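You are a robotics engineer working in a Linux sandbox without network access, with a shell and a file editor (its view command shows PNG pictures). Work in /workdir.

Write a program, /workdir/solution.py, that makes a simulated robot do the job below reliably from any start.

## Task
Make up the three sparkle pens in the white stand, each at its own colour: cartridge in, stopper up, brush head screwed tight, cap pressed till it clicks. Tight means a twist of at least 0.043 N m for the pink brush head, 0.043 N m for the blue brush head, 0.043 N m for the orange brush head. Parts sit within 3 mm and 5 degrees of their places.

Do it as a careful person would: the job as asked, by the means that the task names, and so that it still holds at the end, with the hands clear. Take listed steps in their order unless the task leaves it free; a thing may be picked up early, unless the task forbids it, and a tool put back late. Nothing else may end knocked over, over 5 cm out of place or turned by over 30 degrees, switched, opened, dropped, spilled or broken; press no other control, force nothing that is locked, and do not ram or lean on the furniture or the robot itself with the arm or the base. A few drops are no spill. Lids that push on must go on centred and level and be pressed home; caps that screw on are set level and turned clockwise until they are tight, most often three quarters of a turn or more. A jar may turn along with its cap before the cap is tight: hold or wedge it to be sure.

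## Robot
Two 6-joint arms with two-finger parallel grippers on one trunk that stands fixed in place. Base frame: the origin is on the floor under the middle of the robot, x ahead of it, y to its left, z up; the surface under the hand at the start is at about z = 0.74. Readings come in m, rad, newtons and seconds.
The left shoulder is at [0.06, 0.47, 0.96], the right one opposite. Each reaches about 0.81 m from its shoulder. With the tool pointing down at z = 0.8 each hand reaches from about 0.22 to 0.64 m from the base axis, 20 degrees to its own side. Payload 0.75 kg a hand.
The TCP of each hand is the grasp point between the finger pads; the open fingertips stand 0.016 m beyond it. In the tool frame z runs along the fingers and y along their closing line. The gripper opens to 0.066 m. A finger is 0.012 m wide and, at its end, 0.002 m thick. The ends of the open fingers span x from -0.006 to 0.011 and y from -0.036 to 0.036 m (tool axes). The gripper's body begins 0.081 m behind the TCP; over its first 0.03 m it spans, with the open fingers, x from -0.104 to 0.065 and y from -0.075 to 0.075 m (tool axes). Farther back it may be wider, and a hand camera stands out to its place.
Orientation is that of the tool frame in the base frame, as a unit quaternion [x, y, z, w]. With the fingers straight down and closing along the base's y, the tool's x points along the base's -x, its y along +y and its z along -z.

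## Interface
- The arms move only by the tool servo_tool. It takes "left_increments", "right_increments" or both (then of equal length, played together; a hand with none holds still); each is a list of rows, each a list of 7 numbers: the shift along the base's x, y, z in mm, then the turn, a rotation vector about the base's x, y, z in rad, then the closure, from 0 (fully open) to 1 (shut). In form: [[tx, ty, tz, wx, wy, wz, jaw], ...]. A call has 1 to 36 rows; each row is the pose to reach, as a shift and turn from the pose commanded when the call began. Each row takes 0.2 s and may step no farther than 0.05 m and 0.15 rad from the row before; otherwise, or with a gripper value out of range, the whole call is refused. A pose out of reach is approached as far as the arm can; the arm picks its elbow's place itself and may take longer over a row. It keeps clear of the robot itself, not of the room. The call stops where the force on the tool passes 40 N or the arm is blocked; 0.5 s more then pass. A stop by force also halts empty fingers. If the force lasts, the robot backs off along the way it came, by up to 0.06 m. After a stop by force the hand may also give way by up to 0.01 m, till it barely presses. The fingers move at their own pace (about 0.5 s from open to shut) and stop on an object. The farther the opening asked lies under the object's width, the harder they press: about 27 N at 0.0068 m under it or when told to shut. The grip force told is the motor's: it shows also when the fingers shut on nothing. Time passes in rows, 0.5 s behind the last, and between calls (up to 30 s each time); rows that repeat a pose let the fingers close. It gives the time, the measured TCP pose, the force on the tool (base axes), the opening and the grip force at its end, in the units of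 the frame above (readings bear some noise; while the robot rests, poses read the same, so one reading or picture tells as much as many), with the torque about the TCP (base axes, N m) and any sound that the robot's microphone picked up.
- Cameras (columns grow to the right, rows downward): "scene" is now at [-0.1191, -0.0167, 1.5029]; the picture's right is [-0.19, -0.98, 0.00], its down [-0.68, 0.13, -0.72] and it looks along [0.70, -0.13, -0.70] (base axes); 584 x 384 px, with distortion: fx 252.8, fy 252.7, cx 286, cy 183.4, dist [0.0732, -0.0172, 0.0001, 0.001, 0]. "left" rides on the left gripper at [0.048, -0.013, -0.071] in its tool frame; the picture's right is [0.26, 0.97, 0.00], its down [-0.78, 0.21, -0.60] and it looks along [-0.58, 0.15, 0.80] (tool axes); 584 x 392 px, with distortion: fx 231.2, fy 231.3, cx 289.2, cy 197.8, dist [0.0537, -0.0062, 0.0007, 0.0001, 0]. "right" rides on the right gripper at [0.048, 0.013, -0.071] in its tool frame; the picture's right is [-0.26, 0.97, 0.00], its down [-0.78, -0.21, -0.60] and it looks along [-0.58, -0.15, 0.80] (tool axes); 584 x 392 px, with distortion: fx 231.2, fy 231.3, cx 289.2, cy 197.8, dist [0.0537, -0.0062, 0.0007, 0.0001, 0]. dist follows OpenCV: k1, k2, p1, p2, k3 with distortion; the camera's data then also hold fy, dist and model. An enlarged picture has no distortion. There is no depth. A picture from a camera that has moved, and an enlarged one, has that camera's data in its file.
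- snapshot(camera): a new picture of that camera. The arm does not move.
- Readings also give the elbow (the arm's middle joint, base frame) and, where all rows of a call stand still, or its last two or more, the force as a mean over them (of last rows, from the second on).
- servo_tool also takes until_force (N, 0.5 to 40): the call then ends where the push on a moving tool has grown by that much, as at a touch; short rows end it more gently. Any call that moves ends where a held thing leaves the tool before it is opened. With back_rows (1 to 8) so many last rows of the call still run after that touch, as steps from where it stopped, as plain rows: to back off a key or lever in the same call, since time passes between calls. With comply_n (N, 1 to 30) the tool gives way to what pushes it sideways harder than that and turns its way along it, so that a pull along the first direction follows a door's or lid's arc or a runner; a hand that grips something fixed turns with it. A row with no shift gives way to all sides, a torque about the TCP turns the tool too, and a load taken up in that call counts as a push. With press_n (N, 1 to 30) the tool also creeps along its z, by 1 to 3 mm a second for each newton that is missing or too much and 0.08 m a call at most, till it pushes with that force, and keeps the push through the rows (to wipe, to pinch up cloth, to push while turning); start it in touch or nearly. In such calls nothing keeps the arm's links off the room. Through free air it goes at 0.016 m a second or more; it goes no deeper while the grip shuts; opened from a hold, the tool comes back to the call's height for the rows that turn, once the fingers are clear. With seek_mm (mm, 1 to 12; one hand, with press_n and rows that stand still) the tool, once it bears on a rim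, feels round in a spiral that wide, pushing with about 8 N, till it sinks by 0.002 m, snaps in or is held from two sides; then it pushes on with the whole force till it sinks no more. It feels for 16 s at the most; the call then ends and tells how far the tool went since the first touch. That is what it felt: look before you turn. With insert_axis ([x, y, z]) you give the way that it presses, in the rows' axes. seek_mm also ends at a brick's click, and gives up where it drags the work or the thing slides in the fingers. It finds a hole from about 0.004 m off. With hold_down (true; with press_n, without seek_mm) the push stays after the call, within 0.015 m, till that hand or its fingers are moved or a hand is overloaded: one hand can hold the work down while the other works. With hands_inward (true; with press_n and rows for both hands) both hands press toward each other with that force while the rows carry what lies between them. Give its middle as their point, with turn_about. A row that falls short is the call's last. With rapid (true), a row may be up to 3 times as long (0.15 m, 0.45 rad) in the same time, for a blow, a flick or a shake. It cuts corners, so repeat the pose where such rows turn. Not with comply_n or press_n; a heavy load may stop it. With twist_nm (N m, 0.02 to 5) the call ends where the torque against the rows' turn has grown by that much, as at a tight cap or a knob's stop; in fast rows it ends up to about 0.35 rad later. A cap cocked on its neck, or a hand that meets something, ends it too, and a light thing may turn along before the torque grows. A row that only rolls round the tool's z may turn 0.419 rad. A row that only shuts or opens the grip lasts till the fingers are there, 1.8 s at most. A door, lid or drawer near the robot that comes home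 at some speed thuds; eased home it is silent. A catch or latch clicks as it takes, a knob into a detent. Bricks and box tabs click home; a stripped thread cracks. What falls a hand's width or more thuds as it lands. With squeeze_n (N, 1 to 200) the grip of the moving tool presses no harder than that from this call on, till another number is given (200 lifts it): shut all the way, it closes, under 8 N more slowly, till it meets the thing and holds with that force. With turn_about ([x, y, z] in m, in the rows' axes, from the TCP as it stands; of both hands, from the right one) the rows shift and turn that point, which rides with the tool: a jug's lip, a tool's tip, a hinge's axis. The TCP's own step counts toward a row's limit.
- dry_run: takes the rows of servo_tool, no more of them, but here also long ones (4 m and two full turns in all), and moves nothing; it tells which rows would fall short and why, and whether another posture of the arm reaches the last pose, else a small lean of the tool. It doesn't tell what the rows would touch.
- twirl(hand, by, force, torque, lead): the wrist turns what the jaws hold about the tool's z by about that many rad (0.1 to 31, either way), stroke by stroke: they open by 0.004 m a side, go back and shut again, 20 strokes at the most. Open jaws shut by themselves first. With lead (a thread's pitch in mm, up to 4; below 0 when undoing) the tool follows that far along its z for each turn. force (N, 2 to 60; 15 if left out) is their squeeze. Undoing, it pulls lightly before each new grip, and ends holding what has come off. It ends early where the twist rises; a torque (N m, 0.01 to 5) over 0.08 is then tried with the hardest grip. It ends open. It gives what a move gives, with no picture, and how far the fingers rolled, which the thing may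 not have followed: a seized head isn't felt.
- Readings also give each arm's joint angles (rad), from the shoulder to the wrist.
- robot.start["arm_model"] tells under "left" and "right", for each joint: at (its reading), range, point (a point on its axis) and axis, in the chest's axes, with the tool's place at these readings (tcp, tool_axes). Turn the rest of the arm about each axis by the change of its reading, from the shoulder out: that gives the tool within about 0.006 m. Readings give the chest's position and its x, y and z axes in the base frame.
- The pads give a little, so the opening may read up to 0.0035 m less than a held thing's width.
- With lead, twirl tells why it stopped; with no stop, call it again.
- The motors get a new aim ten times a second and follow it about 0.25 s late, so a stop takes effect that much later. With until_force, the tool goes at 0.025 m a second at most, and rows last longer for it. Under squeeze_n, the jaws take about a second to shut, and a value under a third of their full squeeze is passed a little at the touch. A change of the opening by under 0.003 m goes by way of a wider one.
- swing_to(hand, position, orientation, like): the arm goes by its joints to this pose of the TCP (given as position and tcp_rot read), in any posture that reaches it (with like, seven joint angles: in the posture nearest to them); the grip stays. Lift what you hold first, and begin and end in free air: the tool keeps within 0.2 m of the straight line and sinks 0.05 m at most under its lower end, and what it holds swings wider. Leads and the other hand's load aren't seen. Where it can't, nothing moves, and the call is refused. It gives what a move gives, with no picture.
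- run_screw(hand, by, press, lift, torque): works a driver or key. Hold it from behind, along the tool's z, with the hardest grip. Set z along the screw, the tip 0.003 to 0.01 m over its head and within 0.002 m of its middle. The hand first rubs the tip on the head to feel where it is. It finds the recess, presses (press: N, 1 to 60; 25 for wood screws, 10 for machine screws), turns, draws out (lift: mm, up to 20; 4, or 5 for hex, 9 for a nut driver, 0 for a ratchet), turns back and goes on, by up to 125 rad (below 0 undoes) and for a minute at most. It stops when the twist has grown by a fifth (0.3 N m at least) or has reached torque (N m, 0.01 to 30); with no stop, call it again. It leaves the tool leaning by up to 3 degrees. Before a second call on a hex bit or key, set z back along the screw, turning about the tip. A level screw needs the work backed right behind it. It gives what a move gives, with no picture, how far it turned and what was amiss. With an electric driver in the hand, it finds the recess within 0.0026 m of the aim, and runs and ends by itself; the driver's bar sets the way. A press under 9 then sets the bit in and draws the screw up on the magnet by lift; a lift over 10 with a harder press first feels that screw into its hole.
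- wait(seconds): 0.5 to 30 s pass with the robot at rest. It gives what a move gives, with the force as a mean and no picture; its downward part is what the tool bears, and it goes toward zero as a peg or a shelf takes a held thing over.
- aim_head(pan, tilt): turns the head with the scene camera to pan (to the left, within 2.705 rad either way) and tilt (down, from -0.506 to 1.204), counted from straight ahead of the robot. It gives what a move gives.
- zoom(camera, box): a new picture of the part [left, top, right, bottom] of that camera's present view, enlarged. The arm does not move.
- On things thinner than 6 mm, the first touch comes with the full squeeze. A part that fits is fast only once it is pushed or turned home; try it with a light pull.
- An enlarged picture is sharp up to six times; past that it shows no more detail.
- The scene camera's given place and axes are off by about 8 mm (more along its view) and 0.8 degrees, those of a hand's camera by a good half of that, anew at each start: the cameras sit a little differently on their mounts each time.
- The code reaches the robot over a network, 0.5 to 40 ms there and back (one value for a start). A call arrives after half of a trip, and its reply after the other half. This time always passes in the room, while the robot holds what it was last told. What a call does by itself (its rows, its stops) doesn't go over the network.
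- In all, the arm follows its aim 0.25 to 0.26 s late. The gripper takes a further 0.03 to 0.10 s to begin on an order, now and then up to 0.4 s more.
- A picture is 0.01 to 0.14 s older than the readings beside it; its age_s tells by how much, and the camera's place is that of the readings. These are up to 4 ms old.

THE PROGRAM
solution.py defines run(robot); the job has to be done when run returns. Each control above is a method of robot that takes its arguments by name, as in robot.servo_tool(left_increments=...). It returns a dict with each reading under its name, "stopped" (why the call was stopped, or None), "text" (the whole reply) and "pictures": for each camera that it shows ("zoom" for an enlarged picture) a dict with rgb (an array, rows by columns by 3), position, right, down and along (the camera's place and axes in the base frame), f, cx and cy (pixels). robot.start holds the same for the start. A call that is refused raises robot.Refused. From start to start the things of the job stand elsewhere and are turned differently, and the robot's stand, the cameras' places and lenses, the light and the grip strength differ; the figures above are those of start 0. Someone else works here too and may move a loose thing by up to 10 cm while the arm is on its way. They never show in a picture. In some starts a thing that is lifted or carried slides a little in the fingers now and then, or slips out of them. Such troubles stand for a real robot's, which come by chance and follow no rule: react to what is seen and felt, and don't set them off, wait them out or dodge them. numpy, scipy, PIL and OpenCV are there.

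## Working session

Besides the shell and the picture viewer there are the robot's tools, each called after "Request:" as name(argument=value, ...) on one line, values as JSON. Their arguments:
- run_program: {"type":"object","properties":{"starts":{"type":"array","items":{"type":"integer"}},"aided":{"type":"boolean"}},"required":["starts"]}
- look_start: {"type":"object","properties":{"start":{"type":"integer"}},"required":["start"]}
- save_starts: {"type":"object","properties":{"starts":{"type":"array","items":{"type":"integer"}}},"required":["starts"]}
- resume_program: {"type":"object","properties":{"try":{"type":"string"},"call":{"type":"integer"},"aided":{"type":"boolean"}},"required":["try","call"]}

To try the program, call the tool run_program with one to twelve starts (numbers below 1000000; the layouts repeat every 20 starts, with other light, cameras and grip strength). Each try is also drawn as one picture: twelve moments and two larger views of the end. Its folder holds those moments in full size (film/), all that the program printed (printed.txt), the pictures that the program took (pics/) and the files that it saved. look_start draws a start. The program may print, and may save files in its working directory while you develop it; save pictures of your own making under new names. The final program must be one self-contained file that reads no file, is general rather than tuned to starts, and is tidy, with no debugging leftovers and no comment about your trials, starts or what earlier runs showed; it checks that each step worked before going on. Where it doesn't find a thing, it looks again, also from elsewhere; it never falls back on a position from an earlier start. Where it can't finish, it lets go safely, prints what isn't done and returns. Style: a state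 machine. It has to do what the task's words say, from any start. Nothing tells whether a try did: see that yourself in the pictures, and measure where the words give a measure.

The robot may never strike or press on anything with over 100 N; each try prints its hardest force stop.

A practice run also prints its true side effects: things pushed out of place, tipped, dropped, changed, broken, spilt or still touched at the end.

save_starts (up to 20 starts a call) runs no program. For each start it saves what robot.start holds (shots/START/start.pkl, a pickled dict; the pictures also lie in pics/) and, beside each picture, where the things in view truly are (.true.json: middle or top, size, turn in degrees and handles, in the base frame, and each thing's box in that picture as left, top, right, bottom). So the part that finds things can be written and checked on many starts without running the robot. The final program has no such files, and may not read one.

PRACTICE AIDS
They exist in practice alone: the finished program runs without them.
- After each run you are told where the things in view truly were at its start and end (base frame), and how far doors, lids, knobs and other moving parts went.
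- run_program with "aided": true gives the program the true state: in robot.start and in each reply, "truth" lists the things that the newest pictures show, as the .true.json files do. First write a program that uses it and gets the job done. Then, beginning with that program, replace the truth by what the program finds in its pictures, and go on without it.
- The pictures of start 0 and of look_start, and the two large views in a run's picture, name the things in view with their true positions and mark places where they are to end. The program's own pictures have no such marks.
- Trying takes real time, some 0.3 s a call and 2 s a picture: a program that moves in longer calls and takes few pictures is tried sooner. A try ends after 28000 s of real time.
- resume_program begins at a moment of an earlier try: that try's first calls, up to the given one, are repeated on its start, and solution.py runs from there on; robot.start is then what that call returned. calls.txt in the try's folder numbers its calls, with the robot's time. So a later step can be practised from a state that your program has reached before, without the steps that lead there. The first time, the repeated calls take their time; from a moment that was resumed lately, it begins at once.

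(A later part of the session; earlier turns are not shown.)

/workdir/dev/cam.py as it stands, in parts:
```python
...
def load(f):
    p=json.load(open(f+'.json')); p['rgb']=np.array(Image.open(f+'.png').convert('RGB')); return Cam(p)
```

```bash
cd /workdir; mkdir -p src; cat > src/a_geom.py <<'E'
import numpy as np
import cv2
from scipy.spatial.transform import Rotation

MM = 0.001
UP = np.array([0.0, 0.0, 1.0])
BOARD_Z = 0.752            # the board's face; all heights are reckoned from it
GRID = 25.4 * MM           # pitch of the grid printed on the board


# ---------------------------------------------------------------- geometry

def unit(v):
    return v / np.linalg.norm(v, axis=-1, keepdims=True)


def turn(vector):
    return cv2.Rodrigues(np.asarray(vector, float))[0]


def turn_vector(matrix):
    return Rotation.from_matrix(matrix).as_rotvec()


def pose(rotation=np.eye(3), position=(0, 0, 0)):
    u, _, vt = np.linalg.svd(rotation)
    result = np.eye(4)
    result[:3, :3], result[:3, 3] = u @ vt, position
    return result


def inverse(frame):
    return pose(frame[:3, :3].T, -frame[:3, :3].T @ frame[:3, 3])


def apply(frame, points):
    return np.asarray(points, float) @ frame[:3, :3].T + frame[:3, 3]


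def shifted(frame, shift):
    return pose(frame[:3, :3], frame[:3, 3] + shift)


def turned_about(frame, vector, point):
    rotation = turn(vector)
    return pose(rotation @ frame[:3, :3], point + rotation @ (frame[:3, 3] - point))


def gap(target, frame):
    """The shift and the turn, in base axes, that lead from frame to target."""
    return np.r_[target[:3, 3] - frame[:3, 3], turn_vector(target[:3, :3] @ frame[:3, :3].T)]


def moved(frame, step):
    return pose(turn(step[3:]) @ frame[:3, :3], frame[:3, 3] + step[:3])


def tool_pose(point, heading, tilt, in_tool=(0, 0, 0)):
    """Jaws level, fingers leaning tilt degrees from plumb toward heading, in_tool on point."""
    h, t = np.radians([heading, tilt])
    z = np.array([np.sin(t) * np.cos(h), np.sin(t) * np.sin(h), -np.cos(t)])
    y = np.array([-np.sin(h), np.cos(h), 0.0])
    rotation = np.c_[np.cross(y, z), y, z]
    return pose(rotation, point - rotation @ np.asarray(in_tool, float))


# ---------------------------------------------------------------- cameras

class View:
    """A picture together with the pose of the camera that took it."""

    def __init__(self, picture):
        self.rgb = picture["rgb"]
        self.told = pose(np.c_[picture["right"], picture["down"], picture["along"]], picture["position"])
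        self.frame = self.told
        self.f = picture["f"]
        self.matrix = np.array([[self.f, 0, picture["cx"]], [0, picture.get("fy", self.f), picture["cy"]], [0, 0, 1]])
        self.dist = np.array(picture.get("dist", np.zeros(5)), float)

    @property
    def eye(self):
        return self.frame[:3, 3]

    def project(self, points):
        c = (np.asarray(points, float) - self.eye) @ self.frame[:3, :3]
        depth = np.maximum(c[..., 2], 0.3 * np.linalg.norm(c, axis=-1))
        x, y = c[..., 0] / depth, c[..., 1] / depth
        k1, k2, p1, p2 = self.dist[:4]
        r2 = x * x + y * y
        g = 1 + k1 * r2 + k2 * r2 * r2
        bent = np.stack([x * g + 2 * p1 * x * y + p2 * (r2 + 2 * x * x),
                         y * g + 2 * p2 * x * y + p1 * (r2 + 2 * y * y)], -1)
        return bent * self.matrix.diagonal()[:2] + self.matrix[:2, 2]

    def rays(self, pixels):
        flat = cv2.undistortPoints(np.asarray(pixels, float).reshape(-1, 1, 2), self.matrix, self.dist)[:, 0]
        return unit(np.c_[flat, np.ones(len(flat))] @ self.frame[:3, :3].T)

    def on_level(self, pixels, z):
        rays = self.rays(pixels)
        return self.eye + rays * ((z - self.eye[2]) / np.minimum(rays[:, 2], -1e-3))[:, None]

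    def inside(self, pixels, margin=2):
        height, width = self.rgb.shape[:2]
        return ((pixels >= margin) & (pixels <= np.array([width, height]) - 1 - margin)).all(-1)


def sample(image, pixels):
    """The image's values at pixels, an array of any shape that ends in (column, row)."""
    flat = pixels.reshape(-1, 2).astype(np.float32)
    count = len(flat)
    flat = np.r_[flat, np.zeros((-count % 512, 2), np.float32)].reshape(-1, 512, 2)
    values = cv2.remap(image, flat, None, cv2.INTER_LINEAR, borderMode=cv2.BORDER_REPLICATE)
    return values.reshape((-1,) + image.shape[2:])[:count].reshape(pixels.shape[:-1] + image.shape[2:])


def fine_lines(rgb):
    """Points on thin pale lines that run over an even ground, and the lines' directions there."""
    smooth = cv2.GaussianBlur(np.log(rgb.astype(np.float32).mean(2) + 12), (0, 0), 1.1)
    gy, gx = np.gradient(smooth)
    gxy, gxx = np.gradient(gx)
    gyy = np.gradient(gy, axis=0)
    spread = np.hypot((gxx - gyy) / 2, gxy)
    low, high = (gxx + gyy) / 2 - spread, (gxx + gyy) / 2 + spread
    cos2, sin2 = [cv2.GaussianBlur(a * (low < 0), (0, 0), 2.0) for a in (gxx - gyy, 2 * gxy)]
    angle = np.arctan2(sin2, cos2) / 2 + np.pi / 2
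    nx, ny = np.cos(angle), np.sin(angle)
    bend = gxx * nx * nx + 2 * gxy * nx * ny + gyy * ny * ny
    offset = -(gx * nx + gy * ny) / np.minimum(bend, -1e-9)
    window = np.ones((7, 7))
    even = cv2.dilate(smooth, window) - cv2.erode(smooth, window) < 0.55
    keep = even & (bend < -0.004) & (np.abs(offset) < 0.6) & (np.abs(high) < -0.6 * low)
    keep &= smooth < np.log(0.62 * np.percentile(rgb.mean(2), 99) + 12)
    keep[:3] = keep[-3:] = keep[:, :3] = keep[:, -3:] = False
    rows, columns = np.nonzero(keep)
    return np.c_[columns + (offset * nx)[keep], rows + (offset * ny)[keep]], np.c_[-ny[keep], nx[keep]]


def fit_grid(view, board, half_size, rough):
    """The camera's pose that lays the pictured lines on the board's grid, and the fit's weight matrix.

    A rough fit starts from a pose that may be degrees off, and is right but for whole cells.
    None where too little of the grid shows.
    """
    pixels, along = fine_lines(view.rgb)
    if len(pixels) < 200:
        return None
    to_board = board[:3, :3]
    rays = view.rays(pixels) @ to_board
    planes = unit(np.cross(rays, view.rays(pixels + along) @ to_board))
    eye = apply(inverse(board), view.eye)
    spots = eye - rays * (eye[2] / np.minimum(rays[:, 2], -1e-3))[:, None]
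    keep = (rays[:, 2] < -0.2) & (np.abs(spots[:, :2]) < half_size + (0.03 if rough else 0)).all(1)
    rays, planes, rotation = rays[keep], planes[keep], np.eye(3)
    if len(rays) < 200:
        return None
    for scale in (0.15, 0.1, 0.07, 0.05, 0.04, 0.03, 0.03) if rough else ():
        normals = planes @ rotation.T
        lines = np.eye(3)[np.abs(normals[:, :2]).argmin(1)]
        error, slope = (normals * lines).sum(1), np.cross(normals, lines)
        weighted = slope.T / (1 + (error / scale) ** 2) ** 2
        rotation = turn(-np.linalg.solve(weighted @ slope + 0.3 * np.eye(3), weighted @ error)) @ rotation
    normals = np.abs(planes @ rotation.T)[:, :2]
    keep = normals.min(1) < 0.12
    rays, across = rays[keep], normals[keep].argmax(1)
    index = np.arange(len(rays))
    if len(rays) < 200 or min(across.sum(), (1 - across).sum()) < 40:
        return None
    if rough:
        few, rises, best = index[::len(index) // 700 + 1], np.arange(-30, 31) * MM, (0,)
        for lean in np.radians(np.mgrid[-2:2.1:0.5, -2:2.1:0.5].reshape(2, -1).T):
            trial = turn([*lean, 0]) @ rotation
            leaned = rays[few] @ trial.T
            reach = -leaned[np.arange(len(few)), across[few]] / leaned[:, 2]
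            phase = np.exp(2j * np.pi / GRID * (eye[across[few]] + reach * (eye[2] + rises[:, None])))
            sums = np.stack([phase[:, across[few] == k].sum(1) for k in (0, 1)], 1)
            k = np.abs(sums).sum(1).argmax()
            if np.abs(sums[k]).sum() > best[0]:
                best = np.abs(sums[k]).sum(), trial, np.r_[-np.angle(sums[k]) * GRID / (2 * np.pi), rises[k]]
        rotation, eye = best[1], eye + best[2]
    lines = np.eye(3)[1 - across]
    for scale in np.array([6, 4, 3, 2, 1.5, 1, 0.7, 0.5, 0.5, 0.5]):
        seen = rays @ rotation.T
        spots = eye - seen * (eye[2] / seen[:, 2])[:, None]
        to_line = np.tile([0, 0, -eye[2]], (len(index), 1))
        to_line[index, across] = np.round(spots[index, across] / GRID) * GRID - eye[across]
        normals = np.cross(lines, to_line)
        distance = np.linalg.norm(normals, axis=1, keepdims=True)
        error = (normals / distance * seen).sum(1) * view.f
        slope = np.c_[np.cross(lines, seen), np.cross(seen, normals)] / distance * view.f
        weighted = slope.T / (1 + (error / scale) ** 2) ** 2
        weight = weighted @ slope
        step = -np.linalg.solve(weight + np.diag([1e3] * 3 + [10] * 3), weighted @ error)
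        eye, rotation = eye + step[:3], turn(step[3:]) @ rotation
    good = np.abs(error) < 0.8
    if good.mean() < 0.5 or min(good[across == 0].sum(), good[across == 1].sum()) < 40:
        return None
    axes = np.kron(np.eye(2), to_board)
    return pose(to_board @ rotation @ to_board.T @ view.frame[:3, :3], apply(board, eye)), axes @ weight @ axes.T

E
cat > src/b_arm.py <<'E'

# ---------------------------------------------------------------- the arms

JOINTS = [0, 1, 3, 4, 5, 6]                                      # the readings that belong to real joints
SLACK = np.array([6.0, 12.0, 5.0, 5.0, 3.5, 5.0]) * 1e-3         # half the lag that friction gives each joint, rad
OPENING = 66 * MM


class Arm:
    """One arm. It learns from the grid how its hand truly lies, and moves it by true poses."""

    # Spread of the unknowns: joint zeros, the arm's foot, the camera's shift and turn on its mount.
    PRIOR = np.r_[np.radians([1, 1, 1, 3, 3, 5]), [15 * MM] * 3, [4 * MM] * 3, np.radians([0.4] * 3)]

    def __init__(self, robot, side):
        self.robot, self.side = robot, side
        model, chest = robot.start["arm_model"][side], np.array(robot.start["chest position"])
        self.axes = unit(np.array(model["axis"])[JOINTS])
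        self.points = np.array(model["point"])[JOINTS] + chest
        self.zero = np.array(model["at"])[JOINTS]
        self.limits = np.array(model["range"])[JOINTS]
        self.home = pose(np.array(model["tool_axes"]).T, model["tcp"] + chest)
        self.mount = inverse(self.home) @ View(robot.start["pictures"][side]).told
        self.errors, self.sightings = np.zeros(15), []
        self.load = np.zeros(6)
        self.jaw = 0.0
        self.read(robot.start)

    # kinematics

    def forward(self, q):
        """The tool's pose as the motors tell it, and its Jacobian."""
        rotation, shift, axes, points = np.eye(3), np.zeros(3), [], []
        for axis, point, angle in zip(self.axes, self.points, q - self.zero):
            axes.append(rotation @ axis)
            points.append(rotation @ point + shift)
            rotation = rotation @ turn(axis * angle)
            shift = points[-1] - rotation @ point
        frame = np.r_[np.c_[rotation, shift], [[0, 0, 0, 1]]] @ self.home
        return frame, np.r_[np.cross(axes, frame[:3, 3] - np.array(points)).T, np.array(axes).T]

    def solve(self, target, q):
        """The joint angles near q that the motors would tell as target."""
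        for _ in range(30):
            frame, jacobian = self.forward(q)
            error = gap(target, frame)
            if np.abs(error).max() < 1e-5:
                break
            step = np.linalg.solve(jacobian.T @ jacobian + 1e-6 * np.eye(6), jacobian.T @ error)
            q = q + step * min(1, 0.4 / np.abs(step).max())
        return q

    def true_tool(self, q, errors=None):
        errors = self.errors if errors is None else errors
        return shifted(self.forward(q + errors[:6])[0], errors[6:9])

    def true_mount(self, errors=None):
        return moved(self.mount, (self.errors if errors is None else errors)[9:])

    def joints_for(self, target, q):
        return self.solve(shifted(target, -self.errors[6:9]), q + self.errors[:6]) - self.errors[:6]

    @property
    def tool(self):
        return self.true_tool(self.q)

    def calibrate(self, q, camera, weight):
        """Take in one sighting of the hand camera's true pose."""
        blur = np.diag([(0.2 * MM) ** 2] * 3 + [1e-3 ** 2] * 3)
        root = np.linalg.cholesky(np.linalg.inv(np.linalg.inv(weight + np.eye(6)) + blur)).T
        self.sightings.append((q, camera, root))
        used = self.sightings[:6] + self.sightings[6:][-14:]

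        def misfit(errors):
            mount = self.true_mount(errors)
            return np.array([root @ gap(seen, self.true_tool(q, errors) @ mount) for q, seen, root in used])

        for _ in range(3 if len(used) < 6 else 1):
            base = misfit(self.errors)
            slope = np.stack([(misfit(self.errors + 1e-5 * e) - base) / 1e-5 for e in np.eye(15)], -1)
            trust = 1 / (1 + (base ** 2).mean(1) / 9) if len(used) > 5 else np.ones(len(used))
            normal = np.einsum("n,nki,nkj->ij", trust, slope, slope) + np.diag(self.PRIOR ** -2.0)
            pull = np.einsum("n,nki,nk->i", trust, slope, base) + self.errors / self.PRIOR ** 2
            self.errors = self.errors - np.linalg.solve(normal, pull)

    # readings and motion

    def read(self, reply):
        """Joint angles that agree best with all of a reply's readings."""
        side = self.side
        q = np.array(reply[side + "_joint angles"])[JOINTS]
        frame, jacobian = self.forward(q)
        told = pose(Rotation.from_quat(reply[side + "_tcp_rot"]).as_matrix(), reply[side + "_position"])
        sharpness = 1 / np.array([6e-5] * 3 + [8e-4] * 3)
        slope = jacobian * sharpness[:, None]
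        self.q = q + np.linalg.solve(slope.T @ slope + np.eye(6) / 6e-4 ** 2, slope.T @ (gap(told, frame) * sharpness))
        self.width = reply[side + "_grip_width"]
        self.reply = reply

    def send(self, steps, **options):
        """Play rows of shift and turn, and keep track of how far each joint's friction is taken up."""
        before = self.q
        frame = self.forward(before)[0]
        rows = [[*map(float, step[:3] / MM), *map(float, step[3:]), float(self.jaw)] for step in steps]
        self.read(self.robot.servo_tool(**{self.side + "_increments": rows}, **options))
        asked = self.solve(moved(frame, steps[-1]), self.q) - before
        made = self.q - before
        self.load = np.clip(self.load + asked - made, -SLACK, SLACK)
        slid = (np.abs(made) > 1.5e-3) & (made * asked > 0)
        self.load[slid] = (np.sign(made) * SLACK)[slid]
        return self.reply

    def travel(self, targets, speed=35 * MM, **options):
        """Go through the true poses by straight lines, to within a few millimetres."""
        q, way = self.q, []
        for start, target in zip([self.tool] + targets, targets):
            leg = gap(target, start)
            count = int(max(np.linalg.norm(leg[:3]) / speed, np.linalg.norm(leg[3:]) / 0.11)) + 1
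            for k in range(1, count + 1):
                last, q = q, self.joints_for(moved(start, leg * k / count), q)
                way.append(self.forward(q)[0])
        way[-1] = self.forward(q + np.clip((q - last) / 4e-3, -1, 1) * SLACK - self.load)[0]
        way.append(way[-1])
        origin = self.forward(self.q)[0]
        for first in range(0, len(way), 34):
            batch = way[first:first + 34]
            if self.send([gap(frame, origin) for frame in batch], **options)["stopped"]:
                return False
            origin = batch[-1]
        return True

    def nudge(self, shift, in_tool=(0, 0, 0), pace=3 * MM, **options):
        """Move a point of the tool by a small shift, asking for as much more as friction will swallow."""
        frame, jacobian = self.forward(self.q)
        lever = frame[:3, :3] @ np.asarray(in_tool, float)
        to_point = jacobian[:3] + np.cross(jacobian[3:].T, lever).T
        to_joints = np.linalg.inv(jacobian)[:, :3]
        shift = frame[:3, :3] @ self.tool[:3, :3].T @ shift if np.linalg.norm(shift) > 1 else shift
        ask = np.array(shift, float)
        for _ in range(60):
            pushed = self.load + to_joints @ ask
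            miss = shift - to_point @ (pushed - np.clip(pushed, -SLACK, SLACK))
            ask += 0.7 * miss * (np.linalg.norm(miss) > 0.1 * MM)
        count = int(np.linalg.norm(shift) / pace) + 1
        lead = ask - shift
        return self.send([np.r_[lead + shift * k / count, 0, 0, 0] for k in range(1, count + 1)], **options)

    def settle(self, target, in_tool=(0, 0, 0), within=0.4 * MM, height=1.0 * MM, angle=0.012, tries=8):
        """Bring a point of the tool exactly to where it lies in the target pose."""
        for k in range(tries):
            if k < 3 and np.linalg.norm(gap(target, self.tool)[3:]) > angle:
                self.travel([target])
                continue
            miss = apply(target, in_tool) - apply(self.tool, in_tool)
            if np.linalg.norm(miss[:2]) < within and abs(miss[2]) < height:
                return True
            self.nudge(miss, in_tool)
        return False

    def set_jaws(self, width, **options):
        self.jaw = float(np.clip(1 - width / OPENING, 0, 1))
        return self.send([np.zeros(6)] * 2, **options)

E
cat > dev/h.py <<'E'

import pickle
np.set_printoptions(suppress=True,precision=2,linewidth=200)
SHOTS=[]
def dump():
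    pickle.dump(SHOTS,open('shots.pkl','wb'))
def shot(arm,board,tag='',box=None,rough=False,fit=True):
    r=arm.robot.zoom(camera=arm.side,box=box) if box else arm.robot.snapshot(camera=arm.side)
    v=View(r['pictures']['zoom' if box else arm.side]); q=arm.solve(v.told@inverse(arm.mount),arm.q)
    v.frame=arm.true_tool(q)@arm.true_mount(); pred=v.frame
    if fit and not box:
        f=fit_grid(v,board,np.array([0.165,0.36]),rough)
        if f is None: print(tag,'no grid')
        else:
            v.frame=f[0]; arm.calibrate(q,*f); g=gap(v.frame,pred); g2=gap(v.frame,arm.true_tool(q)@arm.true_mount())
            print(tag,arm.side,'innov',g[:3]/MM,np.degrees(g[3:]),'post',g2[:3]/MM,'dq',(arm.forward(q)[0]-arm.forward(arm.q)[0])[:3,3]/MM)
        arm.fix=v.frame@inverse(arm.true_tool(q)@arm.true_mount())
    elif hasattr(arm,'fix'): v.frame=arm.fix@v.frame
    SHOTS.append(dict(tag=tag,view=dict(v.__dict__),side=arm.side,tools={a.side:a.tool for a in ARMS},widths={a.side:a.width for a in ARMS}))
    return v
def zoom(arm,board,v,X,size,tag):
    u=v.project(X); w=size*v.f/np.linalg.norm(X-v.eye); h=w*392/584
    u=np.clip(u,[w/2,h/2],[584-w/2,392-h/2])
    return shot(arm,board,tag,[int(u[0]-w/2),int(u[1]-h/2),int(u[0]+w/2),int(u[1]+h/2)])
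def setup(robot):
    global ARMS
    T={t['name']:np.array(t['centre']) for t in robot.start['truth'] if 'centre' in t}
    c=T['pink pen barrel']+[-0.07,-0.21,0]; c[2]=BOARD_Z; board=pose(np.eye(3),c)
    L,R=ARMS=Arm(robot,'left'),Arm(robot,'right')
    for a,s in((L,1),(R,-1)): a.travel([shifted(a.tool,UP*(1.05-a.tool[2,3])),tool_pose(np.array([0.30,s*0.45,1.05]),0,0)])
    for a,s in((L,1),(R,-1)):
        for k,(p,h,t) in enumerate([((0.36,0.14,0.95),-35,0),((0.36,0.14,0.95),-85,5),((0.33,0.2,0.93),5,15),((0.38,0.06,0.92),-55,40),((0.33,0.10,0.93),-20,30)]):
            a.travel([tool_pose(np.array(p)*[1,s,1],h*s,t)]); a.send([np.zeros(6)]); shot(a,board,'cal',rough=k<3)
        print(np.degrees(a.errors[:6]),a.errors[6:12]/MM,np.degrees(a.errors[12:]))
        a.travel([tool_pose(np.array([0.30,s*0.35,1.0]),0,10)])
    return T,board,L,R
E
cat > dev/e6.py <<'E'
def run(robot):
    T,board,L,R=setup(robot); c=board[:3,3]
    def go(a,p,h,t):
        g=tool_pose(np.array(p),h,t); a.travel([g]); out=[gap(g,a.tool)[:3]/MM]
        for k in range(5):
            a.settle(g,tries=1,within=0); out.append(gap(g,a.tool)[:3]/MM)
        print('go',*[o.round(1) for o in out])
    B=T['pink pen barrel']*[1,1,0]+[0,0,0.842]
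    go(L,B+[0.048,0,0.035],0,0); v=shot(L,board,'btop'); zoom(L,board,v,B,0.05,'btopz')
    go(L,B+[-0.03,0,0.03],0,35); v=shot(L,board,'bside'); zoom(L,board,v,B,0.05,'bsidez')
    C=T['orange ink cartridge']*[1,1,0]+[0,0,0.834]
    go(L,C+[-0.02,0,0.035],0,25); v=shot(L,board,'cside'); zoom(L,board,v,C,0.05,'csidez')
    S=T['pen stand']*[1,1,0]+[0,0,0.782]
    L.travel([shifted(L.tool,UP*0.06)])
    go(L,S+[0.02,0.02,0.11],-50,0); v=shot(L,board,'stop'); zoom(L,board,v,S+[0,0.05,0],0.07,'stopz')
    go(L,S+[-0.03,0.03,0.09],-50,25); v=shot(L,board,'sside'); zoom(L,board,v,S,0.07,'ssidez')
    L.travel([shifted(L.tool,UP*0.1),tool_pose(np.array([0.30,0.35,1.0]),0,10)])
    for n in('pink brush head','orange brush cap'):
        H=T[n]; R.travel([tool_pose(H+[-0.02,-0.02,0.12],40,45)])
        go(R,H+[-0.02,-0.02,0.04],40,45); v=shot(R,board,n); zoom(R,board,v,H,0.10,n+'z')
        R.travel([shifted(R.tool,UP*0.1)])
    R.travel([tool_pose(np.array([0.36,-0.16,0.93]),90,50)]); R.set_jaws(0.03)
    for h,t in((-90,45),(-20,45),(0,45),(-60,20)):
        L.travel([tool_pose(np.array([0.36,0.06,0.93]),h,t)]); L.send([np.zeros(6)]); shot(R,board,'grip',fit=False)
        if h==0: zoom(R,board,View.__new__(View) if 0 else shot(R,board,'grip',fit=False),L.tool[:3,3],0.15,'gripz')
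    L.set_jaws(0.0); v=shot(L,board,'shut',fit=False); L.set_jaws(0.017); shot(L,board,'17',fit=False)
    dump()
E
cat src/a_geom.py src/b_arm.py dev/h.py dev/e6.py > solution.py
```

```text
(no output)
```

Request:
run_program(starts=[0], aided=true)

```text
start 0: the program ran to its end; ended at 128 s after 116 calls; force stops 0; side effects: none; picture: runs/011_start0/film.png
truly, at the start (base frame, m): pink pen barrel middle [0.52, 0.28, 0.797], turned -90.0 degrees; pink ink cartridge middle [0.39, 0.225, 0.793], turned -90.0 degrees; blue pen barrel middle [0.52, 0.225, 0.797], turned -76.0 degrees; blue ink cartridge middle [0.39, 0.335, 0.793], turned -90.0 degrees; orange pen barrel middle [0.52, 0.335, 0.797], turned -110.0 degrees; orange ink cartridge middle [0.39, 0.28, 0.793], turned -90.0 degrees; pink brush head middle [0.431, -0.209, 0.776], turned -116.0 degrees; pink brush cap middle [0.352, -0.178, 0.77], turned -11.0 degrees; blue brush head middle [0.524, -0.039, 0.776], turned 66.0 degrees; blue brush cap middle [0.342, -0.25, 0.77], turned -121.0 degrees; orange brush head middle [0.476, -0.133, 0.776], turned 12.0 degrees; orange brush cap middle [0.345, -0.04, 0.77], turned 142.0 degrees; pen stand middle [0.49, 0.07, 0.767], turned -90.0 degrees; black project board middle [0.45, 0.07, 0.756], turned -90.0 degrees
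truly, at the end (base frame, m): pink pen barrel middle [0.52, 0.28, 0.797], turned -90.0 degrees; pink ink cartridge middle [0.39, 0.225, 0.793], turned -90.0 degrees; blue pen barrel middle [0.52, 0.225, 0.797], turned -76.0 degrees; blue ink cartridge middle [0.39, 0.335, 0.793], turned -90.0 degrees; orange pen barrel middle [0.52, 0.335, 0.797], turned -110.0 degrees; orange ink cartridge middle [0.39, 0.28, 0.793], turned -90.0 degrees; pink brush cap middle [0.352, -0.178, 0.77], turned -11.0 degrees; blue brush head middle [0.524, -0.039, 0.776], turned 66.0 degrees; blue brush cap middle [0.342, -0.25, 0.77], turned -121.0 degrees; orange brush head middle [0.476, -0.133, 0.776], turned 12.0 degrees; orange brush cap middle [0.345, -0.04, 0.77], turned 142.0 degrees; black project board middle [0.45, 0.07, 0.756], turned -90.0 degrees; pen stand middle [0.49, 0.07, 0.767], turned -90.0 degrees; sparkle pen leaflet middle [0.775, 0.155, 0.873], turned -100.0 degrees
truly, parts that move: red mailer right inner wall turns from 90 (shut) to 0 (open) degrees: 0 at the start, 0 to 0 on the way, 0 at the end; red mailer right wall top turns from 90 (shut) to 0 (open) degrees: 0 at the start, 0 to 0 on the way, 0 at the end; red mailer right front ear turns from 90 (shut) to 0 (open) degrees: -0 at the start, -0 to -0 on the way, -0 at the end
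06  0.02 -0.09] dq [ 0.33 -1.27  0.05]
cal left innov [-0.67 -0.38  0.22] [ 0.01 -0.24  0.  ] post [-0.13  0.01 -0.03] dq [-0.34  0.19 -0.05]
cal left innov [ 1.19 -1.03  1.22] [-0.04  0.14 -0.12] post [0.43 0.04 0.58] dq [-0.05  0.1   0.1 ]
cal left innov [0.42 0.14 0.19] [0.05 0.09 0.01] post [0.24 0.05 0.18] dq [-0.57  0.03  0.27]
[-0.33  0.12 -0.23  1.87  1.94 -1.97] [ 7.51  4.09  2.03 -2.36  3.5   1.75] [-0.46 -0.07 -0.01]
cal right innov [-5.47  3.15 -1.84] [ 0.83 -0.66 -6.29] post [-0. -0. -0.] dq [0.42 0.14 0.17]
cal right innov [ 1.84 -1.12 -0.35] [ 0.61  0.32 -0.02] post [0.09 0.   0.12] dq [0.69 0.5  0.09]
cal right innov [ 0.74 -0.68 -0.38] [ 0.06 -0.09  0.02] post [-0.04 -0.14 -0.08] dq [-0.29  0.24  0.13]
cal right innov [0.83 0.52 0.45] [-0.14 -0.05 -0.04] post [0.16 0.02 0.18] dq [ 0.51 -0.14 -0.44]
cal right innov [-0.06  0.72 -0.01] [-0.1  -0.1  -0.08] post [-0.03  0.33 -0.05] dq [ 0.07 -0.35 -0.21]
[-0.24  0.02 -0.06  0.66 -0.52  5.84] [-2.6  -1.88  0.95  2.61  0.27  2.69] [ 0.27 -0.6   0.04]
go [2.1 1.3 9.5] [-0.3  1.3  3.3] [ 0.9 -0.2 -0. ] [-1.1 -0.1  0. ] [ 1.5 -1.6 -0.4] [ 0.3 -1.2 -1. ]
btop left innov [0.12 0.87 0.18] [-0.14  0.18 -0.03] post [0.35 0.34 0.15] dq [-0.16  0.3  -0.1 ]
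go [-2.6  1.9 -3.5] [ 0.9 -1.5 -0.8] [ 2.6 -2.   4.1] [1.1 0.4 0.8] [-0.7  1.7 -0.7] [ 0.3  0.3 -0.6]
bside left innov [-0.85 -0.74 -0.06] [ 0.06  0.19 -0.  ] post [-0.14 -0.6  -0.06] dq [-0.73 -0.    0.17]
go [ 0.6  2.5 -4.6] [-2.1 -0.8  1.5] [ 2.4 -1.1  1.4] [ 0.1  0.2 -0.2] [-2.3 -0.4 -0.9] [ 0.6 -0.8  0.4]
cside left innov [-0.08 -0.41 -0.05] [0.03 0.02 0.02] post [ 0.02 -0.3   0.01] dq [-0.51  0.17 -0.06]
go [ 6.1 -1.2 14.6] [-1.9  2.   7.2] [-0.4  3.  -4.3] [ 1.8 -1.7  1.8] [ -1.    0.3 -10.2] [-0.7  0.9  6.3]
stop left innov [-0.11  0.45 -0.35] [ 0.01  0.04 -0.03] post [ 0.03  0.21 -0.14] dq [ 0.44 -0.58  0.35]
go [ 1.9  0.1 -5. ] [ 0.1 -1.6  0.1] [-0.4 -2.5  1.8] [-1.2  1.2  0.3] [ 1.   0.6 -0.3] [-0.5  1.6 -1.6]
sside left innov [ 0.4  -0.29  0.14] [-0.05  0.06 -0.07] post [ 0.32 -0.21  0.13] dq [-0.25 -0.08  0.17]
go [-6.2  2.3 -7.9] [-1.7 -0.2  0. ] [0.8 0.8 0.7] [-0.3 -0.8 -0.4] [ 0.6 -1.2  0.9] [-0.3  1.1 -1.4]
pink brush head right innov [ 0.2  -0.06  0.39] [ 0.03  0.17 -0.03] post [ 0.06 -0.01  0.22] dq [ 0.13 -0.16 -0.48]
go [-1.7 -3.1 -5.4] [ 2.3 -0.9  0.5] [1.9 1.5 1.9] [-1.2 -2.4 -3.1] [-1.7  0.2  0.5] [ 1.  -0.2 -1.5]
orange brush cap right innov [ 0.1  -0.29  0.27] [-0.02  0.05  0.03] post [ 0.05 -0.14  0.16] dq [ 0.3  -0.19 -0.16]
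```

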